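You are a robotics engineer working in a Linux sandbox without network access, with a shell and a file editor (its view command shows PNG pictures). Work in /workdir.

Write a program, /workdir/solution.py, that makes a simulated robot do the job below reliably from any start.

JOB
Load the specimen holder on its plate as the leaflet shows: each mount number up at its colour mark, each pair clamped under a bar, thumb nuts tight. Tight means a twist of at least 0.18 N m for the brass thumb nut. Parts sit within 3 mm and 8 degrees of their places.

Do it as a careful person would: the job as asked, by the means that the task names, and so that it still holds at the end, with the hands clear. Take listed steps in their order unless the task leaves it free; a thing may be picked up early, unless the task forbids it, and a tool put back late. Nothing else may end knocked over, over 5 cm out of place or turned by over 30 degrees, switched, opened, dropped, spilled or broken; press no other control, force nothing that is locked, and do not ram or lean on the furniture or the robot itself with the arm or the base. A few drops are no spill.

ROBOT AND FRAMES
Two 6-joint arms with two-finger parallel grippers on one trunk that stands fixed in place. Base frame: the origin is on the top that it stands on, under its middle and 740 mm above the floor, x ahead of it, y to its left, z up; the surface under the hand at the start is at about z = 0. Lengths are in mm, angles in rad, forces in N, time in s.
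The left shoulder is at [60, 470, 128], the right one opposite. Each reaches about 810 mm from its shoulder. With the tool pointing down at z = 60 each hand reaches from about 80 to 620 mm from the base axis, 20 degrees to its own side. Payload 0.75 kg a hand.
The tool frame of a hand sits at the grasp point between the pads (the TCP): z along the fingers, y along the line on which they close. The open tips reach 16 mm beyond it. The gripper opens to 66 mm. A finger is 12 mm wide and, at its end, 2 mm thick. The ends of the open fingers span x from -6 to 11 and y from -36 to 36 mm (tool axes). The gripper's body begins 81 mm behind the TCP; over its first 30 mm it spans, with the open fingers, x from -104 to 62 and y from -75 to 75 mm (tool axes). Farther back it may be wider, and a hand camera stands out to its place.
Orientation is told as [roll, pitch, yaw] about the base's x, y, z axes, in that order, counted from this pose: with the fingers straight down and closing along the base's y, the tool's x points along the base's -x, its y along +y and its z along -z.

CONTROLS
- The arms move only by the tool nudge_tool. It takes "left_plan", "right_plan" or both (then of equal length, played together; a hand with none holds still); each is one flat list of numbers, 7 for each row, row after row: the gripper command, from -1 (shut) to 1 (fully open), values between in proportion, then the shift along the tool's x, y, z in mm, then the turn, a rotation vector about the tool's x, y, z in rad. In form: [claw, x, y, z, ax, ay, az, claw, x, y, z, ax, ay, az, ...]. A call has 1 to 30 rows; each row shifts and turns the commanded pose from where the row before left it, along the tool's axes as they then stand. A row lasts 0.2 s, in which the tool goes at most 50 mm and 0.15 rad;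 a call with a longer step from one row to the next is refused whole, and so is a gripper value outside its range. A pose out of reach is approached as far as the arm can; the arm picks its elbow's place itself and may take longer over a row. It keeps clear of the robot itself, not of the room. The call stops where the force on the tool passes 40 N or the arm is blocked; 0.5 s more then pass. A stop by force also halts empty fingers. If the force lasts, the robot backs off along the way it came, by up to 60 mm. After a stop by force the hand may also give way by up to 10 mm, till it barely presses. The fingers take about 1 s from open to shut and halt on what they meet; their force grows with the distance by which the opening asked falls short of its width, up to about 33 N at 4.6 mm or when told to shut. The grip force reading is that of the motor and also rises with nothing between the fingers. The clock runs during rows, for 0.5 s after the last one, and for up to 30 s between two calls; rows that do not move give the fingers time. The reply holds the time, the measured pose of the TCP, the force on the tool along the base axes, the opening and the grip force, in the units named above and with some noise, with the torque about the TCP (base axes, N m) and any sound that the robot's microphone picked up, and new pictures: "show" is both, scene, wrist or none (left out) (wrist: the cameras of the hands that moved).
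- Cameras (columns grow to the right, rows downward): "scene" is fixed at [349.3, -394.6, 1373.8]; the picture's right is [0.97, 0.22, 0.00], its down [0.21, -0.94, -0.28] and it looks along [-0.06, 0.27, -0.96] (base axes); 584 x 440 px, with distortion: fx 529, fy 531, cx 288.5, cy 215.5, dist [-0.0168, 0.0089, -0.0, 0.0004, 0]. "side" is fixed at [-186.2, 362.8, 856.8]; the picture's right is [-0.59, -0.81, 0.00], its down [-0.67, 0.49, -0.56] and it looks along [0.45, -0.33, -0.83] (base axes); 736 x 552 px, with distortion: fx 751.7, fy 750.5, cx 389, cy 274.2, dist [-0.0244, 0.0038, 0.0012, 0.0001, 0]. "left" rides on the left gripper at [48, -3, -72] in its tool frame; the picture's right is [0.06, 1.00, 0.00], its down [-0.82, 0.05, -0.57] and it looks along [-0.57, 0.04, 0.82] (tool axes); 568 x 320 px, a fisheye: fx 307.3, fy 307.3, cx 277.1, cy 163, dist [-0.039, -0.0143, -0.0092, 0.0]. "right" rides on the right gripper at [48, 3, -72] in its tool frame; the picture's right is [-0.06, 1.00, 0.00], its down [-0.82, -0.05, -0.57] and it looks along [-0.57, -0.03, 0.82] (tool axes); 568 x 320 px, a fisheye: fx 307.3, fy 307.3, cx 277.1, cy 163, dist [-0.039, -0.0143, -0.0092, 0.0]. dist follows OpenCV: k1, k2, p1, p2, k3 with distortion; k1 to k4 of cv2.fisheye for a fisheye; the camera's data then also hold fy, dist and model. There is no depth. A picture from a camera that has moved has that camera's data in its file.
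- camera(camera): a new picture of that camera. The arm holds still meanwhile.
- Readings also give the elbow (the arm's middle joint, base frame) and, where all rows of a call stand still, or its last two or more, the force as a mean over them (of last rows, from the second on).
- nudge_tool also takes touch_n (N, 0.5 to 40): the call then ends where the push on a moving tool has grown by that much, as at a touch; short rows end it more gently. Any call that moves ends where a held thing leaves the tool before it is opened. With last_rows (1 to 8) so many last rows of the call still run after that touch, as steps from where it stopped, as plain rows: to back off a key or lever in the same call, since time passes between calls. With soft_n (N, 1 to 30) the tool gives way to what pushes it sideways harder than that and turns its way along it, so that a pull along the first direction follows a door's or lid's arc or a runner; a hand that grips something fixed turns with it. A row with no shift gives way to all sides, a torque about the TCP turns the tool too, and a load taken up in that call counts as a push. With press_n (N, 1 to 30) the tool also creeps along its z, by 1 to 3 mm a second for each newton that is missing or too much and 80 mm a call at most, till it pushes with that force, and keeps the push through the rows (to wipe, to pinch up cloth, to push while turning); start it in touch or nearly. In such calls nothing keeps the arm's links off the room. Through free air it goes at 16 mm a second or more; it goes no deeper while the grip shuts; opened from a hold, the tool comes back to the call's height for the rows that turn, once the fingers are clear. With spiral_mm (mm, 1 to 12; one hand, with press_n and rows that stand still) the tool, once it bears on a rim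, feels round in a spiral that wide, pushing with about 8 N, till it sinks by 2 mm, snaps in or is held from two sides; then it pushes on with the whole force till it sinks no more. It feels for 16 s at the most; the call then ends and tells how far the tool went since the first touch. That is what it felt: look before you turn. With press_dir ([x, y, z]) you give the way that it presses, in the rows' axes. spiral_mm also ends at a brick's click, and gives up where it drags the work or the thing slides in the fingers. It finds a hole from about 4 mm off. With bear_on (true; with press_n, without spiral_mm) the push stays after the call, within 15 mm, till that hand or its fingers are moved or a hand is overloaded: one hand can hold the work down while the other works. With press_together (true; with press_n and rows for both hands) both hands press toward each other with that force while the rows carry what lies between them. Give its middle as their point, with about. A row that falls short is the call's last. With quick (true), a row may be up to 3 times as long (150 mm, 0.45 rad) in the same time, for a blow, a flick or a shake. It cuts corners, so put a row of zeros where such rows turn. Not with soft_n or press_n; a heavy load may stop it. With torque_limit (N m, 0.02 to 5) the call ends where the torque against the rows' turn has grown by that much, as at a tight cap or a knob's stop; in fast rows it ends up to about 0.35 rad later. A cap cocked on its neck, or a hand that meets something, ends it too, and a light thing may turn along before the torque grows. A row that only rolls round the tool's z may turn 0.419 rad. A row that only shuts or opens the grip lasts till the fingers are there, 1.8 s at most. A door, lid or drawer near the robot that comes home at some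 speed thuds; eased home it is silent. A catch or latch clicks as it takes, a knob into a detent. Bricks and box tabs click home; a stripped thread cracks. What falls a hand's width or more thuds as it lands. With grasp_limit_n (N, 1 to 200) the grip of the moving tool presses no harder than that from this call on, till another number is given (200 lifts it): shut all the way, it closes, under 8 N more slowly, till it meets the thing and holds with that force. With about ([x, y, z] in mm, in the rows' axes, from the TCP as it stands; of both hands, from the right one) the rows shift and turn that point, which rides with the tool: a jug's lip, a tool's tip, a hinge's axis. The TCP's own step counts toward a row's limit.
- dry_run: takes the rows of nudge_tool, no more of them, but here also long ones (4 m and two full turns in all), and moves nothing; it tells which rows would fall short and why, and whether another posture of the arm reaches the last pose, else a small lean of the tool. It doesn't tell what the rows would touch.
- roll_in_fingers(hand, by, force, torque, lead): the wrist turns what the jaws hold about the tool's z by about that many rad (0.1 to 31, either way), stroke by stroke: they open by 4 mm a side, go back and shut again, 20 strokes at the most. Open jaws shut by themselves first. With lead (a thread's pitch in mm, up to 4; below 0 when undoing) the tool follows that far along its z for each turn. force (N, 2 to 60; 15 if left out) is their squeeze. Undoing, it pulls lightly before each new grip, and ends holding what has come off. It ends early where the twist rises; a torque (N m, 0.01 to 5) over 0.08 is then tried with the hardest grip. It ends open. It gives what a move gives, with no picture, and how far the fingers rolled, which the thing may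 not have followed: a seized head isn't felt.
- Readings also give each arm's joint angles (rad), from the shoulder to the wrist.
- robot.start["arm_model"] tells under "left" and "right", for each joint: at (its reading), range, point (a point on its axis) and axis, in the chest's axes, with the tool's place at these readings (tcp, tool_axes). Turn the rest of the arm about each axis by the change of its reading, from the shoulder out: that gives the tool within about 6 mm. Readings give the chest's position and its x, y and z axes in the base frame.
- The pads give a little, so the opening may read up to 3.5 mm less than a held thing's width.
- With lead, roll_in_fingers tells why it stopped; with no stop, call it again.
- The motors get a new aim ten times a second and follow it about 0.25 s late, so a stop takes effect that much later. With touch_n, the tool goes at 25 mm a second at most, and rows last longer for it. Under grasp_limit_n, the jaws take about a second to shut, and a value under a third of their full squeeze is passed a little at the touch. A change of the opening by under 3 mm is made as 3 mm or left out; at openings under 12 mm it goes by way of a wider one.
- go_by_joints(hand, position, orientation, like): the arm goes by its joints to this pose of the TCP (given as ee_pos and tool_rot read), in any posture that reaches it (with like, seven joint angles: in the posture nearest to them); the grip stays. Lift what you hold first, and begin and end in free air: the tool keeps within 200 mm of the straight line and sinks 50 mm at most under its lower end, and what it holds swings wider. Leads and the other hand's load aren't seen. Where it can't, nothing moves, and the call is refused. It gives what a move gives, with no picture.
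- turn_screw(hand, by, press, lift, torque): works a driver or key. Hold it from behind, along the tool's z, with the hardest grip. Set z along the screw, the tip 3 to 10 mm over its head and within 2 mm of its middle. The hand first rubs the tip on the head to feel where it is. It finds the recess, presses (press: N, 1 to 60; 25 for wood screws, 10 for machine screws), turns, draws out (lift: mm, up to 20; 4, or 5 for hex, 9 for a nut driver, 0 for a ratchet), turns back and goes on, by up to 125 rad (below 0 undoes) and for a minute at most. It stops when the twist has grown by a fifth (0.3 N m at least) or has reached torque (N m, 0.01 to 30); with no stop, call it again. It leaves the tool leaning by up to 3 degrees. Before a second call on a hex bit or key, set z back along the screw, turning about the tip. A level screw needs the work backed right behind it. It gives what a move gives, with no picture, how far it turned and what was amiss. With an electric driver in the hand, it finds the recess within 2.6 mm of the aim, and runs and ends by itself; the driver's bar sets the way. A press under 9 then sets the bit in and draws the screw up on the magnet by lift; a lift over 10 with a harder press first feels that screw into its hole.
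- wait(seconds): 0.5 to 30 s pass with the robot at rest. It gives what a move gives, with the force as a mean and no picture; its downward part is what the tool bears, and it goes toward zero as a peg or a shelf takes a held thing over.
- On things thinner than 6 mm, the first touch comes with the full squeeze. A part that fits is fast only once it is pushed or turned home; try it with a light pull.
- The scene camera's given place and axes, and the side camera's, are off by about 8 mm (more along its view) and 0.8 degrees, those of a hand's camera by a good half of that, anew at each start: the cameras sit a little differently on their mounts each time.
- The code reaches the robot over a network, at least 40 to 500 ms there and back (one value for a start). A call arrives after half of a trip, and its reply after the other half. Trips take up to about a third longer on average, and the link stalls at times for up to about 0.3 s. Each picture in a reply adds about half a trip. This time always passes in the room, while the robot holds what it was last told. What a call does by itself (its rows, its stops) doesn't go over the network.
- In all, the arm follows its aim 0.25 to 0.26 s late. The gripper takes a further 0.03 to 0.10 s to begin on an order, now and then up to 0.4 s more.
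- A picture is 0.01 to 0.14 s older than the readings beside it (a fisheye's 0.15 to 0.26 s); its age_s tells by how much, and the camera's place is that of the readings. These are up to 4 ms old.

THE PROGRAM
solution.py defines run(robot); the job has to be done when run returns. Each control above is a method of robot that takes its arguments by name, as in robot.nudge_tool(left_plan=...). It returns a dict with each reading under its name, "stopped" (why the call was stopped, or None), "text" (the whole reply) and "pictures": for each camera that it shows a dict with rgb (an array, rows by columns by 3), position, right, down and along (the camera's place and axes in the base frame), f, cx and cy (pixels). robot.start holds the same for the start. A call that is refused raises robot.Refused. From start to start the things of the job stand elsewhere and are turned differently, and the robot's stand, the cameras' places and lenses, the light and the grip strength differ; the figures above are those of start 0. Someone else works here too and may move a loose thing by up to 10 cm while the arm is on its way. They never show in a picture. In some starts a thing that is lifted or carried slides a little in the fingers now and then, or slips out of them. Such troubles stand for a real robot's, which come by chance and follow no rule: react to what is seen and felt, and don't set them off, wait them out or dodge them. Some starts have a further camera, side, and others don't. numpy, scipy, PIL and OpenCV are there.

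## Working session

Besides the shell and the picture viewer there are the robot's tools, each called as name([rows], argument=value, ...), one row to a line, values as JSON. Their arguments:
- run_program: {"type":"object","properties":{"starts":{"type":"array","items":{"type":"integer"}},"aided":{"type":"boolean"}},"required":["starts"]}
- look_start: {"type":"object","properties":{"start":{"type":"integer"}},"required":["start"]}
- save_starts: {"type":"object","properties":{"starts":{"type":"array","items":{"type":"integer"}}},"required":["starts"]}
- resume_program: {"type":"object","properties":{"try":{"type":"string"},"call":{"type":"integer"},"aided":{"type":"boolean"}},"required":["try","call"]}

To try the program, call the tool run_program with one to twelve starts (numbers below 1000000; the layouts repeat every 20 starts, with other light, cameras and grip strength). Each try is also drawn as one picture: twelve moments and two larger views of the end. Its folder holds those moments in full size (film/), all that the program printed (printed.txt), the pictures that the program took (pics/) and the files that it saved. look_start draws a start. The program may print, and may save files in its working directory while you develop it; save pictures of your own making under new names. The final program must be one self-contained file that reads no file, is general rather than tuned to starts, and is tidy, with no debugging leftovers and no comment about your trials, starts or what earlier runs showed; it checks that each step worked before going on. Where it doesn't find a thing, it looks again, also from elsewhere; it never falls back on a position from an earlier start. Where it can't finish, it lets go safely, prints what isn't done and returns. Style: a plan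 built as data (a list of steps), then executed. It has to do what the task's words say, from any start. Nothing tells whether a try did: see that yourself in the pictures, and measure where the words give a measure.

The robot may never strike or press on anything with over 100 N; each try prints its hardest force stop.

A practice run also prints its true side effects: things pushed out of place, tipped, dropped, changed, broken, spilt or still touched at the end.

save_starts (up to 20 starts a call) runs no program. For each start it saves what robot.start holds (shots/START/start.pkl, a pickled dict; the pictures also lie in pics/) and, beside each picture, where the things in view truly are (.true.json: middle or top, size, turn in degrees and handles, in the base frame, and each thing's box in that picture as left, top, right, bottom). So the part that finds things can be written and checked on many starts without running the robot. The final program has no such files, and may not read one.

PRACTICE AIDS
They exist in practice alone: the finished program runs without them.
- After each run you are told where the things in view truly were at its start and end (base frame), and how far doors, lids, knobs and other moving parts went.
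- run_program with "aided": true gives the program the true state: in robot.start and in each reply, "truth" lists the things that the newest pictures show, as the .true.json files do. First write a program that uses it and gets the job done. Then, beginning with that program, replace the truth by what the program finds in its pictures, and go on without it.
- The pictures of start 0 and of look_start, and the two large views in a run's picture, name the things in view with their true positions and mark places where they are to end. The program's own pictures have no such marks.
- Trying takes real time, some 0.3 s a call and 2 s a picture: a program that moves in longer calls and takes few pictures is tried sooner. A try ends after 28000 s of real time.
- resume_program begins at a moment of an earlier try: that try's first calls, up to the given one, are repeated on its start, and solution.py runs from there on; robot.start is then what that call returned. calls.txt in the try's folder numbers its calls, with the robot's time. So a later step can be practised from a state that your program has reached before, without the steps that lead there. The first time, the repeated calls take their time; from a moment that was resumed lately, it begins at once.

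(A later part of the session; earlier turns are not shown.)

```bash
cd /workdir && sed -n 196,240p src/f_job.py; cat src/c_arm.py
```

```text
        takers = {part: [] if choice else self.takers(part, seat) for part in parts}
        for strain, part, arm, grasp, lean in ways:
            if strain < best and takers[part]:
                cost, spot = self.stopover(arm, part, inv(grasp), takers[part], best - strain)
                if spot is not None:
                    best, choice = strain + cost, (part, arm, grasp, spot)
        return choice if choice or daring else self.choose(parts, seat, daring=True)

    # -- taking and leaving

    def pick(self, arm, part, grasp):
        """Takes a part, unless a close look shows it other than it seemed."""
        width, seemed = width_of(part, inv(grasp)), part.T
        for attempt in range(2):
            arm.grip = width + 12
            self.travel(arm, seemed @ grasp @ HOVER)
            self.look(arm)
            if attempt or part in self.in_view or part not in self.loose:
                break
            self.search(part.p, lambda: part in self.in_view or part not in self.loose)
        T = part.T @ grasp
        log(' pick', part.kind, part.colour, part.p, round(part.score, 2), 'change', gap(part.T, seemed)[:3], gap(part.T, seemed)[3:] / DEG, truth(part))  #dev
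        if part not in self.loose or not alike(part.T, seemed, 8, 10) or self.strain(arm, T, part, width, 6) == np.inf:
            return False
        arm.move(T @ pose(-Z * 18), T @ pose(-Z * 4), pace=10)
        if not alike(arm.tool, T @ pose(-Z * 4), 10, 4):
            raise Trouble('something is in the way of the hand')
        arm.settle(T, 1.3)
        log('   at', gap(T, arm.tool)[:3])  #dev
        arm.set_grip(0)
        log('   gripped', arm.opening, arm.reply[arm.side + '_grasp_force'])  #dev
        self.forget(part)
        if not -5 < arm.opening - width < 2:
            raise Trouble('the fingers did not close on it')
        self.held, self.hold = part, inv(arm.tool) @ part.T
        self.hold[1, 3] -= apply(self.hold @ grasp, PAD)[1]
        return True

    def carry(self, arm, T):
        """Takes the held part to a pose and looks from there."""
        self.travel(arm, T @ inv(self.hold))
        self.check_grip(arm)
        return self.look(arm)

    def check_grip(self, arm):


# ---------------------------------------------------------------- arms

class Trouble(Exception):
    """Something did not go as meant."""


class NoWay(Trouble):
    """A move was not begun, for want of reach or room."""


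OPEN, TIP = 66.0, 15.0
GRAIN = np.repeat([0.1, 0.01 * DEG], 3)  # the smallest steps that a row holds


def on_finger(side, opening, points):
    """Tool coordinates of points whose y counts outward from a finger's pad."""
    return (np.array(points, float) + Y * opening / 2) * (1, side, 1)


def finger_edges(opening):
    ends = [(8.35, 2, 15), (13.6, 14.2, -12), (8.35, 0.1, 15), (-1.7, 0, 15), (-1.7, 0, 15), (-15.9, 3.95, -25)]
    pairs = np.vstack([on_finger(side, opening, ends) for side in (-1, 1)]).reshape(-1, 2, 3)
    return np.vstack([line(a, b, 1.5) for a, b in pairs])


def finger_outline(side, opening):
    """What a finger and its knuckle hide from the hand's camera."""
    return on_finger(side, opening, [(8.35, 0, 15), (8.35, 2, 15), (14.5, 16.2, -16.5), (25, 9, -41), (25, 90, -41),
                                     (-30, 90, -75), (-34, 6, -75), (-1.7, 0, 15)])


@cache
def hand_points(opening, stroke=0.0):
    """Points that fill the fingers, as each closes by the stroke, and on the knuckles, the camera and the body."""
    finger = [(x, y, TIP + 1 - s) for s in (0, 4, 8, 12, 17, 23, 30, 40)
              for x in np.linspace(-3 - 0.36 * s, 9 + 0.2 * s, 5) for y in np.linspace(-stroke, 2.5 + 0.45 * s, 4)]
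    knuckle = list(itertools.product((-20, 2, 25), (10, 26, 42), (-32, -55)))
    camera = list(itertools.product((30, 70), (-22, 22), (-60,)))
    body = list(itertools.product(np.linspace(-104, 62, 7), np.linspace(-75, 75, 5), (-81, -130)))
    return np.vstack([on_finger(side, opening, finger + knuckle) for side in (-1, 1)] + [camera, body])


def given_pose(picture):
    return from_axes(picture['position'], [picture['right'], picture['down'], picture['along']])


def lever(point, pivot):
    """How a pose at point changes when it is shifted and turned about the pivot."""
    J = np.eye(6)
    J[:3, 3:] = np.cross(np.eye(3), point - pivot).T
    return J


class Linkage:
    """An arm's six joints in the base frame."""

    def __init__(self, start, side):
        model = start['arm_model'][side]
        live = [i for i, axis in enumerate(model['axis']) if np.any(axis)]
        chest = np.array(start[side + '_ee_pos']) - model['tcp']
        self.at, self.range = np.array(model['at'])[live], np.array(model['range'])[live]
        self.points, self.axes = np.array(model['point'])[live] + chest, unit(np.array(model['axis'])[live])
        self.tool = from_axes(chest + model['tcp'], model['tool_axes'])
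        self.roll_sense = np.sign(self.axes[5] @ self.tool[:3, 2])
        self.length = np.linalg.norm(np.diff(self.points[[1, 2, 4]], axis=0), axis=1).sum()

    def forward(self, q):
        """The tool's pose, its Jacobian and the joints' places."""
        T, points, axes = np.eye(4), [], []
        for point, axis, turn in zip(self.points, self.axes, q - self.at):
            points.append(apply(T, point))
            axes.append(T[:3, :3] @ axis)
            R = rot(axis * turn)
            T = T @ pose(point - R @ point, R)
        T, points = T @ self.tool, np.array(points)
        return T, np.c_[np.cross(axes, T[:3, 3] - points), axes].T, points

    def span(self, T):
        """The line from the shoulder to the wrist, with the tool at T."""
        return apply(T @ inv(self.tool), self.points[4]) - self.points[1]

    def guess(self, T):
        """Rough joint angles for a tool pose: the arm bent, turned toward it and rolled to it."""
        now, at_start = self.span(T), self.span(self.tool)
        turn = np.arctan2(now[1], now[0]) - np.arctan2(at_start[1], at_start[0])
        roll = yaw_of(T @ inv(self.tool)) - turn
        return np.array([self.at[0] + turn * self.axes[0, 2], 0.3, 1.2, 0, 1.7, self.at[5] + roll * self.axes[5, 2]])

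    def inverse(self, T, q):
        """The joint angles for a tool pose, found from q on, or None."""
        weight = np.array([1, 1, 1, 200, 200, 200])
        for _ in range(30):
            here, J, _ = self.forward(q)
            miss, J = gap(T, here) * weight, J * weight[:, None]
            if np.abs(miss).max() < 0.01:
                return q
            step = np.linalg.solve(J.T @ J + np.eye(6), J.T @ miss)
            q = q + step * min(1, 0.5 / (np.abs(step).max() + 1e-9))
        return None


class Arm:
    """An arm that is moved by true poses in the work's frame and learns its own errors from its camera."""

    def __init__(self, robot, side):
        self.robot, self.side, self.links = robot, side, Linkage(robot.start, side)
        self.q = self.links.at.copy()
        self.aim = self.q.copy()
        self.opening, self.reply = robot.start[side + '_finger_gap'], robot.start
        self.grip = OPEN
        self.offsets, self.base = np.zeros(6), np.eye(4)
        self.mount = self.given_mount = inv(self.links.tool) @ given_pose(robot.start['pictures'][side])
        self.rough_base, self.sightings, self.finger_sightings = self.base, [], []
        self.in_vain = []  # tool poses at which it has tried to take something and failed

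    # -- where things are

    def tool_at(self, q):
        return self.base @ self.links.forward(q + self.offsets)[0]

    @property
    def tool(self):
        return self.tool_at(self.q)

    def span(self, T):
        return self.base[:3, :3] @ self.links.span(inv(self.base) @ T)

    def stretch(self, T):
        """The share of the arm's length that a tool pose takes."""
        return np.linalg.norm(self.span(T)) / self.links.length

    def is_cramped(self, T):
        """Whether a tool pose brings the wrist over the arm's own shoulder."""
        return np.linalg.norm(self.span(T)[:2]) < 105

    def drawn_in(self, T):
        """The tool pose, moved level toward the shoulder as far as the arm needs."""
        span = self.span(T)
        most = np.sqrt(max((0.992 * self.links.length) ** 2 - span[2] ** 2, 0))
        return shifted(T, -unit(span * (1, 1, 0)) * max(0, np.linalg.norm(span[:2]) - most))

    def climb(self, T, height):
        """Poses from T up to a height: straight up, and at last toward the shoulder if the wrist needs that."""
        rise = max(0, height - T[2, 3])
        inward = -unit(self.span(T) * (1, 1, 0))
        poses = [shifted(T, Z * min(rise, 60))] + [shifted(T, Z * rise + inward * way) for way in range(0, 201, 20)]
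        reached = (i for i in range(1, len(poses)) if self.reaches(poses[i]))
        top = next(reached, 1)
        return poses[:1] * bool(top > 1 and self.reaches(poses[0])) + [poses[top]]

    def reaches(self, T, near=None):
        return self.joints_for(self.drawn_in(T), 1, near) is not None

    def joints_for(self, T, stretch=0.98, near=None):
        """Joint readings that put the tool at T with room to spare, or None."""
        links, goal = self.links, inv(self.base) @ T
        q = links.inverse(goal, links.guess(goal) if near is None else near) if self.stretch(T) < stretch else None
        if q is None:
            return None
        q = wrap(q - self.offsets)
        within = np.all((q > links.range[:, 0] + 0.06) & (q < links.range[:, 1] - 0.06))
        cramped = self.is_cramped(T) or not -1 < q[0] < 2 or q[2] > 2.72
        whirling = abs(q[3]) > 1.7 or q[4] < 0.4  # near a straight wrist
        return q if within and not cramped and not whirling else None

    # -- calibration

    def picture(self):
        """A new view from the hand's camera, placed by the joints' readings."""
        picture = self.robot.camera(camera=self.side)['pictures'][self.side]
        q = self.links.inverse(given_pose(picture) @ inv(self.given_mount), self.q)
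        self.q = self.q if q is None else q
        view = View(picture, self.tool @ self.mount)
        for side in (-1, 1):
            view.cover(apply(self.tool, finger_outline(side, self.opening)))
        return view

    def sight_fingers(self):
        """Finds how the camera sits on the hand from the edges of the empty fingers."""
        view = View(self.robot.camera(camera=self.side)['pictures'][self.side], self.mount)
        E = finger_edges(self.opening)
        if not self.finger_sightings:
            tried = []
            for z in range(-24, 25, 4):
                view.T = shifted(self.given_mount, Z * z)
                score, shift = view.slide(E, 45)
                tips = Z * TIP
                moved_tips = view.eye + view.ray(view.pixels(tips) + shift) * np.linalg.norm(tips - view.eye)
                tried.append((score, shifted(view.T, tips - moved_tips)))
            view.T = max(tried, key=lambda t: t[0])[1]
        match = fit(view, E, view, self.given_mount, spread(6, 0.5), (8, 6, 4, 3, 2, 2))
        if match.share > 0.5:
            self.finger_sightings.append((view.T, softened(match.information, 0.25, 0.3)))
            self.calibrate()
        return match.share > 0.5

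    def learn(self, view, match):
        self.sightings.append((self.q, view.T, softened(match.information, 0.4, 0.1)))
        self.calibrate()
        view.T = self.tool @ self.mount

    def calibrate(self):
        """Fits the joints' offsets, the base's place and the camera's mount to all that the camera has seen."""
        blocks, level = np.split(np.eye(18), 3), spread(np.array([20, 20, 5]), np.array([0.5, 0.5, 2]))
        for _ in range(3):
            terms = [(blocks[0], -self.offsets, np.diag(1 / np.square(np.array([2, 1.5, 1.5, 3, 3, 3]) * DEG))),
                     (blocks[1], gap(self.rough_base, self.base), level),
                     (blocks[2], gap(self.given_mount, self.mount), spread(6, 0.5))]
            terms += [(blocks[2], gap(T, self.mount), L) for T, L in self.finger_sightings]
            for q, T, L in self.sightings:
                tool, J, _ = self.links.forward(q + self.offsets)
                tool = self.base @ tool
                camera = tool @ self.mount
                J = np.c_[lever(camera[:3, 3], tool[:3, 3]) @ np.kron(np.eye(2), self.base[:3, :3]) @ J,
                          lever(camera[:3, 3], self.base[:3, 3]), np.kron(np.eye(2), tool[:3, :3])]
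                terms.append((J, gap(T, camera), L))
            x, weights = np.zeros(18), np.ones(len(terms))
            for _ in range(3):
                x = np.linalg.solve(sum(w * J.T @ L @ J for w, (J, r, L) in zip(weights, terms)),
                                    sum(w * J.T @ L @ r for w, (J, r, L) in zip(weights, terms)))
                weights[3:] = [1 / (1 + (r - J @ x) @ L @ (r - J @ x) / 30) for J, r, L in terms[3:]]
            self.offsets = self.offsets + x[:6]
            self.base, self.mount = nudged(self.base, x[6:12]), nudged(self.mount, x[12:])

    # -- moving

    def read(self, reply):
        self.reply, self.opening = reply, reply[self.side + '_finger_gap']
        roll, pitch, yaw = reply[self.side + '_tool_rot']
        T = pose(reply[self.side + '_ee_pos'], rot(Z * yaw) @ rot(Y * pitch) @ rot(X * roll) @ DOWN)
        angles = np.delete(reply[self.side + '_joint angles'], 2)
        q = self.links.inverse(T, angles)
        self.q = angles if q is None else q

    def send(self, steps):
        """Plays steps: shifts and turns in the tool's axes."""
        for i in range(0, len(steps), 30):
            plan = [float(v) for step in steps[i:i + 30] for v in (2 * self.grip / OPEN - 1, *step)]
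            try:
                reply = self.robot.nudge_tool(**{self.side + '_plan': plan})
            except self.robot.Refused as refusal:
                self.aim = self.q.copy()
                raise Trouble(f'the {self.side} arm refused to move ({refusal})') from refusal
            self.read(reply)
            if reply['stopped'] or 'out of reach' in reply['text']:
                self.aim = self.q.copy()
                raise Trouble(f'the {self.side} arm was stopped ({reply["stopped"] or "out of reach"})')

    def path(self, goals, pace, start=None):
        """Joint readings, one set a row, along straight lines from the start (or from here) through the goals."""
        poses = [self.tool if start is None else start, *goals]
        marks = [self.q if T is poses[0] and start is None else self.joints_for(self.drawn_in(T), 1) for T in poses]
        if any(q is None for q in marks):
            raise NoWay(f'the {self.side} arm does not reach')
        joints = []
        for q, end, begin, goal in zip(marks, marks[1:], poses, goals):
            way = gap(goal, begin)
            turn = max(np.linalg.norm(way[3:]), abs(end[5] - q[5]) - abs(end[0] - q[0]))
            n = int(1.5 * max(np.linalg.norm(way[:3]) / pace, turn / 0.11)) + 1
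            for t in np.arange(1, n + 1) / n:
                t = t * t * (3 - 2 * t)
                between = q + t * (end - q)
                T = self.drawn_in(pose(begin[:3, 3] + t * way[:3], self.tool_at(between)[:3, :3]))
                straight = self.links.inverse(inv(self.base) @ T, between + self.offsets)
                joints.append(between if straight is None else straight - self.offsets)
        return joints

    def play(self, q):
        """How far friction lets each joint rest from its aim; the shoulder's grows with the reach."""
        points = self.links.forward(q)[2]
        return np.array([2.4, 0.03 * np.linalg.norm((points[4] - points[1])[:2]), 6.5, 2.5, 3, 3]) * 1e-3

    def steer(self, aims):
        """Sends the joints' aims through these values, a row each."""
        aimed, steps = self.links.forward(self.aim)[0], []
        for aim in aims:
            goal = self.links.forward(aim)[0]
            way = gap(goal, aimed)
            for left in range(int(max(np.linalg.norm(way[:3]) / 49, np.linalg.norm(way[3:]) / 0.148)) + 1, 0, -1):
                step = gap(inv(aimed) @ goal, np.eye(4)) / left
                steps.append(np.round(step / GRAIN) * GRAIN)
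                aimed = aimed @ nudged(np.eye(4), steps[-1])
        self.aim = aims[-1]
        self.send(steps)

    def drive(self, joints, trust):
        """Sends the joints through these readings, and leads each of them by its play.

        In free air, where the joints come to rest shows where they are aimed; trust weighs that.
        """
        here, lead, aims = self.q, np.zeros(6), []
        for q in joints:
            play = self.play(q)
            here, lead = q, np.clip(lead + 5 * (q - here), -play, play)
            aims.append(here + lead)
        self.steer(aims + aims[-1:])
        self.aim = self.aim + trust * (self.q - here)

    def move(self, *goals, pace=35.0, trust=None):
        far = np.linalg.norm(goals[-1][:3, 3] - self.tool[:3, 3])
        self.drive(self.path(goals, pace), min(0.5 + far / 200, 1) if trust is None else trust)

    def settle(self, goal, within):
        """Corrects the tool's pose a few times, till it is that near the goal."""
        for _ in range(4):
            miss = gap(goal, self.tool)
            if np.linalg.norm(miss[:3] * (1, 1, 0.6)) < within and np.linalg.norm(miss[3:]) < 1.2 * DEG:
                break
            self.move(goal)

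    def wiggle(self, radius):
        """Lets the wrist take the tool round in a spiral of that radius, and back to its middle."""
        turns = [polar(radius / 210 * min(1, k / 6), k * np.pi / 4)[:2] for k in range(1, 16)]
        self.steer([self.aim + np.r_[0, 0, 0, turn, 0] for turn in turns] + [self.aim] * 2)

    @property
    def wrist(self):
        """How far the hand is rolled about its own z."""
        return self.links.roll_sense * self.q[5]

    @property
    def twist(self):
        """The torque that works against a roll to the right."""
        return -self.links.forward(self.q)[0][:3, 2] @ self.reply[self.side + '_torque']

    def roll(self, to, pace=0.41):
        """Rolls the hand about its own z."""
        turn = to - self.links.roll_sense * self.aim[5]
        n = int(abs(turn) / pace) + 1
        self.aim = self.aim + np.r_[np.zeros(5), self.links.roll_sense * turn]
        self.send([np.r_[np.zeros(5), turn / n]] * n)

        self.grip = opening
        self.send([np.zeros(6)] * 2)

    def retreat(self):
        """Draws the hand back along its fingers, as far as it will go."""
        poses = (self.tool @ pose(-way * Z) for way in (32, 24, 16, 8))
        self.move(next((T for T in poses if self.reaches(T)), self.tool), pace=8)

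    def back_off(self, opening):
        """Sets the grip and retreats, whatever stops either of the two."""
        with suppress(Trouble):
            self.set_grip(opening)
        with suppress(Trouble):
            self.retreat()


def softened(information, shift, turn):
    """The information that is left when a pose is also uncertain by that much (mm, degrees)."""
    floor = spread(shift, turn)
    return floor - floor @ np.linalg.solve(information + floor, floor)
```

```bash
cd /workdir && cat src/e_station.py; cat devhead.py
```

```text
# ---------------------------------------------------------------- the station

SIDES = {'left': 1, 'right': -1}
BENCH = Thing('bench', Shape([box(2000, 2000, -100, 0)]), np.eye(4))
# Room that the hands keep out of when they can: round the board for strange things, and on it for parts not yet seen.
AROUND = Shape([box(2000, 1000, -100, 62, (0, y)) for y in (-1415, 1415)] + [box(1000, 2000, -100, 62, (1290, 0))])
UNSEEN = Shape(AROUND.solids + [box(2000, 2000, -100, BOARD_TOP + 22)])

# Looks over an arm's own half of the board, from which it also learns its errors:
# x, y toward its own side, height, yaw toward its own side, lean (mm, degrees).
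LESSONS = [(-30, 60, 190, 0, 0), (-30, 60, 160, -85, 0), (-60, 60, 110, -40, -18), (-40, 55, 130, 60, 15),
           (0, 200, 150, 90, 0), (0, 300, 150, 90, 0), (0, 390, 150, 90, 0), (-30, 330, 120, -20, -12)]


def gaze(p, height, yaw, lean=0.0, angle=24 * DEG):
    """The tool pose from which the hand's camera sees p, `height` beyond the grasp point, between the fingers."""
    return hand_pose(p, yaw, lean) @ pose(((72 + height) * np.tan(angle) - 48, 0, -height))


def find_board(picture):
    """Where the robot's base stands in the work's frame, by a fixed camera's picture, or None."""
    given = given_pose(picture)
    view = View(picture, shifted(given, -320 * X))
    wide = itertools.product((-60, 60), range(-240, 241, 120), range(-12, 13, 3))
    search_camera(view, [BOARD], [lambda T, s=s: flat((s[0], s[1], 0), s[2] * DEG) @ T for s in wide], 44)
    close = itertools.product((-30, 0, 30), (-1.5, 0, 1.5))
    search_camera(view, [BOARD], [lambda T, s=s: flat(Z * s[0], s[1] * DEG) @ T for s in close], 10)
    match = locate_camera(view, [BOARD], [], spread(60, 3))
    if match.hits < 200:
        return None
    board = given @ inv(view.T)
    return inv(flat(board[:3, 3] * (1, 1, 0), yaw_of(board)))


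def search_hand_camera(view, things, wide):
    """Finds a hand camera's pose from far off."""
    rolled = lambda shift, roll: lambda T: shifted(T, shift) @ flat((0, 0, 0), roll * DEG)
    places = (-25, 0, 25) if wide else (0,)
    search_camera(view, things, [rolled((x, y, z), roll) for x in places for y in places
                                 for z in (-16, 0, 16) for roll in range(-8, 9, 2)], 44)
    search_camera(view, things, [rolled((x, y, z), roll) for x in (-8, 0, 8) for y in (-8, 0, 8)
                                 for z in (-7, 0, 7) for roll in (-1.2, 0, 1.2)], 20)
    return locate_camera(view, things, [], spread(15, 5), (8, 6, 5, 4, 4))


class Station:
    """The arms, and what is known of the things on the bench."""

    def __init__(self, robot):
        self.robot, self.arms = robot, {side: Arm(robot, side) for side in SIDES}
        self.loose, self.placed, self.wood, self.last_seen = [], [], {}, {}
        self.held = self.hold = None  # the part in a hand and its pose in the tool's frame
        self.busy = set(SIDES)
        self.in_view = []  # the loose parts that the last look showed
        self.leniency = 0.0  # toward poor likenesses; it grows when a search is in vain
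        self.lost = None  # a part that has to be found again, where it was last

    # -- getting about

    def obstacles(self):
        """All that is in the way; first the two things that are too tall to pass over."""
        mast = Thing('mast', Shape([cylinder(65, 0, 1500)]), self.arms['left'].base)
        return [LEAFLET, mast, BENCH, BOARD, RACKS] + self.placed + self.loose

    def room(self, P, without=None):
        """How near the points come to each obstacle."""
        return np.array([t.distance(P).min() for t in self.obstacles() if t is not without])

    def travel(self, arm, goal):
        """Takes the hand up, across and down to the goal, no higher than the things on the way ask for."""
        if self.busy - {arm.side}:
            self.park(self.arms[(self.busy - {arm.side}).pop()])
        self.busy.add(arm.side)
        self.cross(arm, goal)

    def cross(self, arm, goal):
        start, P = arm.tool, hand_points(max(arm.grip, arm.opening))
        if self.held:
            P = np.vstack([P, apply(self.hold, self.held.shape.points)])
        far = np.linalg.norm(gap(goal, start)[:3])
        margins = np.full(len(self.obstacles()), 9 + min(9, far / 35))
        margins[:2] = np.min([margins] + [self.room(apply(T, P)) - 2 for T in (start, goal)], axis=0)[:2]
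        for by_the_middle, height in itertools.product((False, True), range(50, 300, 6)):
            up, down = arm.climb(start, height), arm.climb(goal, height)[::-1] + [goal]
            middle = shifted(down[0], (up[-1][:3, 3] - down[0][:3, 3]) / 2)
            middle[0, 3] = -50
            over = [middle] * by_the_middle + down[:1]
            poses = [arm.tool_at(q) for q in arm.path(over, 18, up[-1])]
            swept = np.vstack([apply(T, P) for T in poses])
            clear = UNSEEN.distance(swept).min() > margins[-1] and np.all(self.room(swept) > margins)
            if clear and not any(map(arm.is_cramped, poses)):
                break
        else:
            raise NoWay(f'the {arm.side} hand finds no free way')
        joints = arm.path(up, 14) + arm.path(over, 35, up[-1]) + arm.path(down[1:], 14, down[0])
        arm.drive(joints, min(0.5 + far / 200, 1))
        log('  crossed', round(far), height, gap(arm.tool, goal)[:3])  #dev

    def park(self, arm):
        self.cross(arm, arm.base @ hand_pose((80, 270 * SIDES[arm.side], 220)))
        self.busy.discard(arm.side)

    def visit(self, arm, T):
        """Takes the empty hand to a pose to look from, if it can be there."""
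        P = apply(T, hand_points(OPEN))
        if arm.joints_for(T) is None or min(self.room(P).min(), UNSEEN.distance(P).min()) < 15:
            return False
        arm.grip = OPEN
        with suppress(NoWay):
            self.travel(arm, T)
            return True
        return False

    # -- looking

    def look(self, arm):
        """Takes a picture with a hand and brings all that it shows up to date."""
        view, others, self.in_view = arm.picture(), self.placed + self.loose, []
        if self.held:
            self.sight_held(arm, view)
            others = others + [self.held]
        if len(arm.sightings) < 3:
            match = search_hand_camera(view, [BOARD], wide=not arm.sightings)
        else:
            match = locate_camera(view, [BOARD], others, spread(2.5, 0.6), (7, 5, 4))
        predicted = arm.tool @ arm.mount  #dev
        log('  look', arm.side, match.hits, round(match.share, 2), gap(view.T, predicted)[:3], gap(view.T, predicted)[3:] / DEG)  #dev
        if match.share > 0.6 and match.hits > (40 if len(arm.sightings) >= 3 else 70):
            arm.learn(view, match)
        view.T = arm.tool @ arm.mount
        if self.held:
            self.held.T = arm.tool @ self.hold
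        wood = wood_colour(view, others)
        view.wood = self.wood[arm.side] = self.wood.get(arm.side) if wood is None else wood
        if len(arm.sightings) >= 3 and view.wood is not None:
            ground = Relief(self.placed, BARE)
            self.track(view, ground)
            self.detect(view, ground)
            for thing in self.in_view:
                if is_reversed(view, thing, self.others(thing)):
                    log('   reversed', thing.colour, thing.p, truth(thing))  #dev
                    thing.T = thing.T @ pose(R=DOWN)
        return view

    def others(self, thing=None):
        return [t for t in self.placed + self.loose + [self.held] if t and t is not thing]

    def known(self, sort):
        return [t for t in self.others() if t.sort == sort]

    def track(self, view, ground):
        """Refits the loose parts in view, and forgets those that are no longer there."""
        for thing in list(self.loose):
            others = self.others(thing)
            shown = exposure(view, thing, others)
            if np.linalg.norm(thing.p - view.eye) > 260 or shown < (0.35 if thing.kind == 'disc' else 0.6):
                continue
            fitted, coloured = rested(view, thing, ground, others), has_colour(view, thing, others)
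            real = is_real(view, fitted, ground, others, self.leniency + 0.08)
            if coloured and not (real and is_sure(fitted)):
                anew = recognise(view, *thing.sort, view.pixels(thing.p), ground, others, self.leniency)
                if anew and (not real or anew.score > fitted.score + 0.04):
                    fitted, real = anew, True
            if real:
                thing.take_over(fitted)
                self.in_view.append(thing)
            elif shown > 0.75 and not (coloured and is_sure(thing)):
                log('   forget', thing.kind, thing.colour, thing.p, round(fitted.score, 2))  #dev
                self.forget(thing)
            else:
                thing.score -= 0.06

    def forget(self, thing):
        self.loose.remove(thing)
        if thing.score > LIKENESS[thing.kind] or thing.sort not in self.last_seen:
            self.last_seen[thing.sort] = thing.p

    def present(self):
        """The parts that are known to be where they are thought: placed, held, or seen just now."""
        return [t for t in self.others() if t not in self.loose or t in self.in_view]

    def detect(self, view, ground):
        """Looks for parts of the sorts of which not all are surely known."""
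        for (kind, colour), count in STOCK.items():
            if sum(t not in self.loose or is_sure(t) for t in self.known((kind, colour))) >= count:
                continue
            for pixel in blobs(view, kind, colour, [LEAFLET] + [t for t in self.present() if t.colour == colour]):
                behind = view.onto(pixel, 0)[None]
                if not any(t.colour == colour and t.hides(behind, view.eye, 0)[0] for t in self.in_view):
                    sure = [t for t in self.present() if t not in self.loose or is_sure(t)]
                    self.note(recognise(view, kind, colour, pixel, ground, sure, self.leniency))
            surplus = sorted(self.known((kind, colour)), key=lambda t: (t in self.loose, t.doubted, -t.score))[count:]
            self.loose, self.in_view = ([t for t in some if t not in surplus] for some in (self.loose, self.in_view))

    def note(self, thing):
        """Takes in a new find, in the place of any poorer ones that it overlaps."""
        merit = lambda t: np.inf if t not in self.loose + [thing] else t.score - LIKENESS[t.kind] + (t.kind == 'disc')
        in_pocket = lambda t: t in self.loose and 'disc' in (t.kind, thing.kind) and np.linalg.norm(t.p - thing.p) < 60
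        rivals = [t for t in self.others() if thing and (t.distance(thing.points).min() < -3.5 or in_pocket(t))]
        if thing and all(merit(t) < merit(thing) for t in rivals):
            log('   found', *thing.sort, thing.p, round(tilt_of(thing.T) / DEG), round(thing.score, 2))  #dev
            same = next((t for t in rivals if t.sort == thing.sort), thing)
            same.take_over(thing)
            self.loose = [t for t in self.loose if t not in rivals] + [same]
            self.in_view = [t for t in self.in_view if t not in rivals] + [same]

    def sight_held(self, arm, view):
        """Measures how the held part sits between the fingers."""
        expected = arm.tool @ self.hold
        fits = []
        for slip in (0, 1):
            trust = spread(np.array([0.8, 0.5, 0.4 + 3 * slip]), np.array([1, 1.5 + 5 * slip, 1.5]), arm.tool[:3, :3])
            thing = self.held.at(expected)
            if slip:
                thing.T = slid(view, thing, view.slide(edges_in(view, [thing]), 24)[1])
            thing.score = align(view, thing, [], trust, expected).quality - 0.06 * slip
            fits.append(thing)
        best = max(fits, key=lambda t: t.score)
        log('   loose', gap(inv(arm.tool) @ fits[1].T, self.hold)[:3], gap(inv(arm.tool) @ fits[1].T, self.hold)[3:] / DEG, true_gap(self.held.at(expected), arm.tool))  #dev
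        log('   held', [round(t.score, 2) for t in fits], gap(inv(arm.tool) @ best.T, self.hold)[:3], gap(inv(arm.tool) @ best.T, self.hold)[3:] / DEG, 'at', (inv(arm.tool) @ best.T)[:3, 3])  #dev
        if best.score > 0.5:
            self.hold = inv(arm.tool) @ best.T
        self.held.T = arm.tool @ self.hold

    def get_bearings(self):
        """Finds the board, and lets each arm look over its half of it."""
        base = None
        for picture in (self.robot.start['pictures'].get(name) for name in ('scene', 'side')):
            base = find_board(picture) if base is None and picture else base
        if base is None:
            raise Trouble('the work board is not to be seen')
        for arm in self.arms.values():
            arm.base = arm.rough_base = base
        for side, arm in self.arms.items():
            for x, y, height, yaw, lean in LESSONS:
                if self.visit(arm, gaze((x, y * SIDES[side], 20), height, yaw * SIDES[side] * DEG, lean * DEG)):
                    if len(arm.finger_sightings) < 2:
                        arm.sight_fingers()
                    self.look(arm)
            if len(arm.sightings) < 4 or not arm.finger_sightings:
                raise Trouble(f'the {side} hand cannot get its bearings')

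    def look_at(self, p, height, yaw):
        """Looks at a point with the handier arm, if either can; the yaw counts toward that arm's own side."""
        for arm in sorted(self.arms.values(), key=lambda arm: -p[1] * SIDES[arm.side] - 80 * (arm.side in self.busy)):
            if self.visit(arm, gaze(p, height, yaw * SIDES[arm.side] * DEG)):
                return self.look(arm)

    def search(self, near, found):
        """Looks round, from near a point outward, till found() holds. A doubtful find gets a second look."""
        grid = [np.array([x, y, 20.0]) for x in range(-250, 251, 100) for y in range(-540, 541, 90)]
        grid.sort(key=lambda p: np.linalg.norm(p - near))
        for heading in (0, 90, -90):
            for p, height, yaw in [(near, 110, yaw) for yaw in (0, 90, -90)] + [(p, 150, heading) for p in grid]:
                if found():
                    return
                known = list(self.loose)
                self.look_at(p, height, yaw)
                for thing in [t for t in self.loose if t not in known and not is_sure(t)]:
                    any(self.look_at(thing.p, 100, other) for other in (0, 90, -90) if other != yaw)
            self.leniency = min(self.leniency + 0.04, 0.1)
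        if not found():
            raise Trouble('it is not to be seen')

    def start_afresh(self):
        """Drops the doubts and allowances that a troubled step has left."""
        self.leniency = 0.0
        for thing in self.loose:
            thing.doubted = False

    def find(self, sort):
        """The loose parts of a sort; if one was lost, or none is surely known, the hands first look for it."""
        loose = lambda: [t for t in self.known(sort) if t in self.loose]
        if self.lost:
            lost, self.lost = self.lost, None
            self.search(lost.p * (1, 1, 0) + 20 * Z, lambda: len(self.known(lost.sort)) == STOCK[lost.sort])
        self.search(self.last_seen.get(sort, 20 * Z), lambda: not all(t.doubted for t in loose()))
        return loose()


# ================================================================ development harness
import os, sys, pickle, time, traceback, copy
sys.path.insert(0, '/workdir')
from rec import Recorder
np.set_printoptions(precision=2, suppress=True, linewidth=250, legacy='1.25')
DEV = {}
def log(*a):
    if 'f' in DEV: print('[%d %.0f]' % (DEV['R'].n, next((l[2]['clock'] for l in DEV['R'].log[::-1] if l[2].get('clock')), 0)), *a, file=DEV['f'], flush=True)
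    elif DEV.get('echo'): print(*a)
def truth(part):
    R = DEV.get('R'); T = R and R.truth
    if not T: return ''
    y0 = {1: 65, 16: 65, 13: 15}.get(int(os.getcwd().split('start')[-1].split('_')[0]) % 20, -35)
    key = {'mount': part.colour + ' bolt', 'bar': 'clamp bar'}.get(part.kind, part.kind)
    c = [(np.array(t['centre']) - (320, y0, 0), t['yaw'], t['tilt']) for t in T if key in t['name']]
    return ('true', *min(c, key=lambda t: np.linalg.norm(t[0][:2] - part.p[:2]))) if c else 'no truth'
def true_gap(part, tool):
    t = truth(part)
    return ('true-hold', (t[1] - part.p) @ tool[:3, :3], t[3]) if isinstance(t, tuple) else ''
def freeze(x):
    if isinstance(x, Thing): return ('THING', x.kind, x.colour, x.T.copy(), x.score, {k: v for k, v in x.__dict__.items() if k not in ('kind', 'colour', 'T', 'score', 'shape')})
    if isinstance(x, list): return [freeze(t) for t in x]
    return copy.copy(x)
def thaw(x):
    if isinstance(x, tuple) and x and isinstance(x[0], str) and x[0] == 'THING':
        t = Thing(x[1], SHAPES[x[1]], x[3], x[2], x[4]); t.__dict__.update(x[5]); return t
    if isinstance(x, list): return [thaw(t) for t in x]
    return x
def snapshot(job):
    done = {k: job.placed.index(v) for k, v in job.done.items()}
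    arms = {s: {k: freeze(v) for k, v in a.__dict__.items() if k not in ('robot', 'links', 'reply')} for s, a in job.arms.items()}
    return dict(arms=arms, job={k: freeze(v) for k, v in job.__dict__.items() if k not in ('robot', 'arms', 'done')}, done=done)
def restore(job, snap):
    for s, d in snap['arms'].items(): job.arms[s].__dict__.update({k: thaw(v) for k, v in d.items()})
    job.__dict__.update({k: thaw(v) for k, v in snap['job'].items()})
    job.done = {k: job.placed[i] for k, i in snap.get('done', {}).items()}
def mark(job):
    if 'f' in DEV: DEV.setdefault('snaps', {})[DEV['R'].n] = snapshot(job); log('MARK')
real_look = Station.look
def dev_look(self, arm, *a, **k):
    before = snapshot(self) if 'f' in DEV else None
    view = real_look(self, arm, *a, **k)
    if 'f' in DEV:
        copy = lambda ts: [(t.kind, t.colour, t.T.copy(), t.score) for t in ts if t]
        DEV.setdefault('looks', {})[DEV['R'].n] = dict(side=arm.side, T=view.T, tool=arm.tool, q=arm.q, opening=arm.opening, wood=view.wood,
            loose=copy(self.loose), placed=copy(self.placed), held=copy([self.held]), sighted=arm.sightings[-1][1] if arm.sightings else None, before=before, after=snapshot(self))
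    return view
Station.look = dev_look
real_send = Arm.send
def dev_send(self, steps):
    job, rng = DEV.get('job'), DEV.get('rng')
    if rng and job.held and self.grip == 0 and len(steps) >= 12 and np.abs(np.array(steps)[:, :3]).sum() > 80 and rng.random() < DEV['p'].get(job.held.kind, 0) and DEV['drops'][len(job.done)] < DEV['most']:
        DEV['drops'][len(job.done)] += 1
        k = int(min(rng.integers(5, max(6, len(steps) - 2)), rng.integers(8, 27)))
        plan = [float(v) for i, step in enumerate(steps[:k + 2]) for v in (-1 if i < k else 2 * (width_of(job.held, job.hold) + 7) / OPEN - 1, *step)]
        self.robot.nudge_tool(**{self.side + '_plan': plan})
        self.read(self.robot.nudge_tool(**{self.side + '_plan': [-1, 0, 0, 0, 0, 0, 0] * 2}))
        self.aim = self.q.copy(); log('DROP', job.held.kind, (self.tool @ job.hold)[:3, 3])
        raise Trouble('injected drop')
    real_send(self, steps)
Arm.send = dev_send
def run(robot):
    DEV['R'] = R = Recorder(robot); DEV['f'] = open('out.txt', 'w')
    try:
        if robot.start.get('clock', 1) > 0:
            old, n = open('/workdir/resume.txt').read().split()
            R.start = pickle.load(open(f'/workdir/runs/{old}/log.pkl', 'rb'))[0][2]; R.log[0] = ('start', {}, R.start); R.n = int(n)
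            job = Job(R); restore(job, pickle.load(open(f'/workdir/runs/{old}/snaps.pkl', 'rb'))[int(n)]); Job.get_bearings = lambda s: None
        else:
            job = Job(R)
        DEV['job'] = job; number = int(os.getcwd().split('start')[-1].split('_')[0])
        if 1000 <= number < 5000:
            DEV['rng'] = np.random.default_rng(number); PLAN[:] = [s for s in PLAN if s.action == 'put'][:[13, 10, 7, 13][number // 1000 - 1]]
            DEV['p'] = [dict(disc=.6, mount=.4, bar=.7, nut=.7), dict(bar=1), dict(mount=1), dict(nut=1)][number // 1000 - 1]
            DEV['most'] = 2 if number // 1000 in (2, 4) else 1; DEV['drops'] = Counter()
        if os.path.exists('/workdir/exp/now.py'): exec(open('/workdir/exp/now.py').read(), globals()); experiment(job)
        else: job.run()
    except Exception:
        log(traceback.format_exc()); print(traceback.format_exc()[-400:])
    finally:
        R.save(); pickle.dump(DEV.get('looks'), open('looks.pkl', 'wb')); pickle.dump(DEV.get('snaps'), open('snaps.pkl', 'wb')); log('END cpu', round(time.process_time()))
```

```bash
cd /workdir && grep -h "   first" runs/03[0-9]_*/out.txt runs/04[0-9]_*/out.txt | python -c "
import sys,re,numpy as np
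B=[]
for l in sys.stdin:
    v=[float(x) for x in re.findall(r'-?\d+\.?\d*(?:e-?\d+)?',l.split('first')[1])]
    B.append(v[:4])
B=np.array(B); print(len(B))
print('before',np.percentile(B[:,0],[0,5,25,50,75,95,100]).round(2))
print('after',np.percentile(B[:,3],[0,5,25,50,75,95,100]).round(2))
print('xy',np.percentile(np.hypot(B[:,1],B[:,2]),[0,5,25,50,75,95,100]).round(2))
print(B[np.argsort(-B[:,0])[:8]].round(2))
"; sed -n 240,275p src/f_job.py; cat tq.py; cat n34.py
```

```text
116
before [2.78 4.59 5.07 5.44 5.99 7.01 8.09]
after [1.94 3.19 3.82 4.14 4.59 5.51 6.79]
xy [0.09 0.13 0.3  0.52 0.75 1.23 2.23]
[[ 8.09  0.5  -0.38  6.79]
 [ 7.78 -0.32  0.13  4.21]
 [ 7.58  0.07  0.3   4.46]
 [ 7.16  0.21 -0.01  5.27]
 [ 7.09  0.8   0.43  4.97]
 [ 7.05  1.03 -0.14  5.74]
 [ 6.99  0.12  1.22  5.4 ]
 [ 6.77 -0.07  0.1   5.77]]
    def check_grip(self, arm):
        if arm.opening < width_of(self.held, self.hold) - 6:
            self.lost, self.held = self.held.at(arm.tool @ self.hold), None
            raise Trouble('it slipped out of the fingers')

    def let_go(self, arm, width):
        """Opens the fingers as far as there is room, and draws the hand back."""
        roomy = self.room(apply(arm.tool, hand_points(width + 12))).min() > 1.5
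        arm.set_grip(width + (12 if roomy else 7))
        arm.retreat()

    def set_down(self, arm, spot):
        """Leaves the held part at a free spot."""
        part = self.held
        for attempt in range(2):
            offset = self.leaving(arm, part, self.hold, spot)[1]
            if offset is None or any(t.distance(part.at(spot).points).min() < 6 for t in self.loose):
                raise Trouble('there is no room to put it down')
            if attempt == 0:
                self.carry(arm, shifted(spot @ offset, Z * 22))
        for height in (8, 3, -1.5):
            lag = self.lower(arm, spot @ offset, height, 0.5 * (height > 0))
            self.check_grip(arm)
            if lag > 6:
                raise Trouble('something is in the way')
        part.T = arm.tool @ self.hold
        log(' set down', part.p, round(tilt_of(part.T) / DEG), truth(part))  #dev
        part.T = squared(part.at(pose(part.p, (spot @ offset)[:3, :3])))
        part.T, self.held = shifted(part.T, -Z * BARE.clearance(part.points)), None
        self.loose.append(part)
        self.let_go(arm, width_of(part, self.hold))
        self.look(arm)

    def prod(self, part):
        """Pushes with shut fingers on the upper rim of a mount that is wedged aslant, and tells if it could."""
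        if part.kind != 'mount' or lies_flat(part):
from u1 import *
import sys,re
def curves(d):
    log=pickle.load(open(d+'/log.pkl','rb')); L=open(d+'/out.txt').read().split('\n')
    steps=[(int(l[1:].split()[0]),l) for l in L if 'STEP' in l or 'END' in l]
    y0={1:65,16:65,13:15}.get(int(d.split('start')[-1])%20,-35)
    for (a,l),(b,_) in zip(steps,steps[1:]):
        if 'nut tight' not in l: continue
        c=l.split()[-2]; p=STUDS[c][:2]+(320,y0); rows=[]
        for name,kw,r in log[1:]:
            if name=='nudge_tool' and a<r.get('n',0)<=b:
                side=[k for k in kw if k.endswith('_plan')][0][:-5]
                t=[t for t in r.get('truth',[]) if 'nut' in t['name'] and np.linalg.norm(np.array(t['centre'][:2])-p)<6]
                ro,pi,ya=r[side+'_tool_rot']; z=(rot(Z*ya)@rot(Y*pi)@rot(X*ro)@DOWN)[:,2]
                if t and kw[side+'_plan'][0]==-1: rows.append((t[0]['yaw'],-z@r[side+'_torque'],r[side+'_grasp_force']))
        rows=np.array(rows); ang=-np.unwrap(rows[:,0]*DEG)/DEG
        yield c,ang-ang[-1],rows[:,1],rows[:,2]
if __name__=='__main__':
    im=np.full((1000,1200,3),255,np.uint8); i=0
    for d in sorted(glob.glob('runs/%s_start*'%sys.argv[1])):
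        for c,ang,tw,g in curves(d):
            if i>=30: break
            x0,y0=(i%6)*200,(i//6)*200; i+=1
            P=lambda a,t:(int(x0+190+a*3.5),int(y0+180-t*400))
            for t in (0,.1,.2,.3): cv2.line(im,P(-52,t),P(0,t),(200,200,200))
            for a in range(-50,1,10): cv2.line(im,P(a,0),P(a,.35),(225,225,225))
            for a,t in zip(ang,tw):
                if a>-52: cv2.circle(im,P(a,t),2,(200,0,0),-1)
            cv2.putText(im,'%s %s %.0fN'%(d.split('start')[1],c,np.median(g)),(x0+5,y0+15),0,.45,(0,0,0))
    cv2.imwrite('v/m.png',im)
from tq import *
import glob
A=[]
for fn in sorted(glob.glob('runs/0[34]*/out.txt')):
    L=open(fn).read().split('\n')
    for l in L:
        if '   first ' in l:
            v=list(map(float,re.findall(r'-?\d+\.?\d*(?:e-?\d+)?',l[l.index('first'):]))); A.append(v[3])
print(np.sort(A)[[0,1,2,len(A)//2,-6,-5,-4,-3,-2,-1]])
for fn in sorted(glob.glob('runs/0[234]*/out.txt')):
    L=open(fn).read().split('\n')
    g=[float(l.split()[-1]) for l in L if 'gripped' in l]
    if g and np.median(g)<24.5: print(fn[5:-8],np.median(g),sum('wrench' in l for l in L))
```

```bash
cd /workdir && grep -n -E "wrench|run down|regrip|STEP nut" runs/041_start5101/out.txt | cut -c1-200 | sed -n 1,70p
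```

```text
310:[229 433] STEP nut onto the stud over the red pair
352:[263 504] STEP nut tight over the red pair
357:[270 526]    regrip [ 0.36 -1.11  0.36]
358:[285 541]    run down 2.78 -0.01 0.022 [0.9, -1.8, 4.9] 24.7 22.6
360:[289 548]    regrip [-0.26 -0.74  0.65]
361:[304 562]    run down 2.78 0.01 0.03 [1.0, -1.8, 0.2] 24.7 23.5
363:[308 569]    regrip [-0.46  0.14 -1.03]
364:[323 582]    run down 2.76 -0.03 0.03 [3.7, -4.6, 0.0] 24.6 22.3
366:[326 588]    regrip [-0.76 -0.27  0.77]
367:[341 602]    run down 2.79 -0.03 0.03 [-1.4, -0.8, 0.5] 24.6 23.3
369:[344 608]    regrip [ 0.33  0.33 -0.74]
370:[359 622]    run down 2.79 -0.0 0.03 [2.8, -4.0, -2.1] 24.6 22.9
372:[362 628]    regrip [-0.19 -0.38  1.42]
373:[375 640]    run down 1.65 0.2 0.032 [-1.1, 1.0, 0.1] 24.6 23.0
375:[379 646]    regrip [-0.49 -0.44 -0.28]
376:[386 653]    wrench [0.16 0.17 0.17 0.19 0.16 0.11] [ 0.62 -1.18  0.01] [-0.9, 3.0, -0.1] 24.8
378:[390 658]    regrip [0.83 0.67 0.98]
379:[395 662]    wrench [0.14 0.16 0.16 0.12] [ 0.16 -0.81 -0.07] [0.7, -0.5, 0.9] 24.7
381:[398 666]    regrip [-0.18 -0.44  0.98]
382:[405 672]    wrench [0.13 0.16 0.15 0.18 0.12 0.16] [-0.46 -0.89  0.11] [0.9, -2.2, 1.4] 24.8
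384:[408 676]    regrip [0.82 0.46 0.67]
385:[415 682]    wrench [0.14 0.14 0.17 0.22 0.13 0.16] [-0.09 -0.71 -0.12] [-0.4, 1.6, 0.5] 24.8
387:[419 687]    regrip [-0.08 -0.06 -0.19]
388:[426 694]    wrench [0.08 0.17 0.19 0.26 0.19 0.15] [-1.93 -0.92  0.5 ] [1.5, -1.0, 4.7] 24.8
390:[430 698]    regrip [ 0.71  0.37 -0.73]
391:[437 705]    wrench [0.09 0.11 0.12 0.2  0.15 0.16] [-2.49 -0.98 -0.42] [1.0, 0.1, -0.6] 24.8
393:[442 711]    regrip [ 0.33 -0.37  0.12]
394:[449 717]    wrench [0.1  0.09 0.16 0.25 0.14 0.16] [-1.62 -0.7  -0.21] [1.0, -3.0, -0.9] 24.8
399:[452 721] STEP nut onto the stud over the green pair
443:[487 788] STEP nut tight over the green pair
448:[495 810]    regrip [-0.49 -0.71 -1.13]
449:[510 824]    run down 2.79 -0.0 0.012 [0.6, -0.8, -0.3] 24.8 23.2
451:[514 831]    regrip [0.31 0.61 0.43]
452:[529 845]    run down 2.79 -0.0 0.016 [-2.2, 3.0, -0.2] 24.8 23.4
454:[532 851]    regrip [-0.09 -0.2   1.13]
455:[547 865]    run down 2.79 -0.02 0.018 [2.9, -4.3, -0.1] 24.7 23.4
457:[550 871]    regrip [0.37 0.3  0.28]
458:[565 885]    run down 2.8 0.02 0.023 [0.6, 1.8, -0.3] 24.6 23.1
460:[568 891]    regrip [-0.12 -1.03 -0.58]
461:[583 905]    run down 2.8 -0.05 0.023 [4.1, -5.7, -0.1] 24.6 22.7
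463:[587 912]    regrip [-0.43  0.49 -0.31]
464:[602 926]    run down 2.78 0.1 0.023 [-1.7, 1.3, 0.6] 24.7 23.2
466:[605 932]    regrip [-0.42 -0.12  0.07]
467:[607 934]    run down -2.41 0.2 0.023 [2.3, -5.0, 1.1] 24.7 23.1
469:[610 937]    regrip [ 0.05  0.43 -1.03]
470:[614 941]    wrench [0.21 0.12 0.07] [-1.03 -0.26 -0.41] [1.2, -1.0, 0.1] 24.7
472:[618 946]    regrip [ 0.14 -0.7   0.59]
473:[622 950]    wrench [0.14 0.12 0.08] [-0.73 -0.26 -0.2 ] [3.3, -4.8, -0.6] 24.6
475:[626 955]    regrip [ 0.05 -0.2   0.79]
476:[630 959]    wrench [0.14 0.06 0.08] [-1.35 -0.41 -0.21] [0.9, -1.7, -0.2] 24.5
478:[634 963]    regrip [ 0.13 -1.07  0.76]
479:[638 967]    wrench [0.13 0.1  0.11] [-0.82 -0.14  0.13] [4.5, -6.2, 0.7] 24.7
481:[644 973]    regrip [-0.08  0.02 -1.14]
482:[649 978]    wrench [0.14 0.16 0.1  0.01] [-1.07 -0.28 -1.1 ] [-2.0, 2.7, -0.1] 24.6
484:[654 984]    regrip [ 0.61 -0.9  -0.55]
485:[658 988]    wrench [0.17 0.13 0.14] [ 0.28 -0.12  0.1 ] [-0.4, 0.8, 2.9] 24.7
487:[662 992]    regrip [ 0.12 -0.6   0.04]
488:[666 996]    wrench [0.15 0.11 0.15] [ 0.29 -0.11  0.01] [-2.2, 2.3, 1.1] 24.8
490:[669 999]    regrip [-0.45 -0.36  1.24]
491:[673 1003]    wrench [0.21 0.2  0.15] [ 0.3  -0.11 -0.09] [1.6, -1.6, 0.7] 24.8
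496:[676 1007] STEP nut onto the stud over the black pair
538:[710 1080] STEP nut tight over the black pair
543:[717 1103]    regrip [ 0.48 -0.44  0.47]
544:[732 1117]    run down 2.78 0.02 0.023 [-0.6, -0.4, 2.2] 24.8 23.4
546:[736 1124]    regrip [0.25 0.57 1.62]
547:[751 1139]    run down 2.76 -0.03 0.022 [-2.4, 2.9, 0.3] 24.8 22.6
549:[754 1145]    regrip [-0.79 -0.25 -1.19]
550:[769 1159]    run down 2.74 -0.0 0.026 [1.9, -2.7, -1.1] 24.7 23.1
552:[773 1166]    regrip [ 0.43  0.33 -0.57]
553:[788 1180]    run down 2.79 -0.03 0.029 [-0.7, 1.4, -0.6] 24.7 23.0
```

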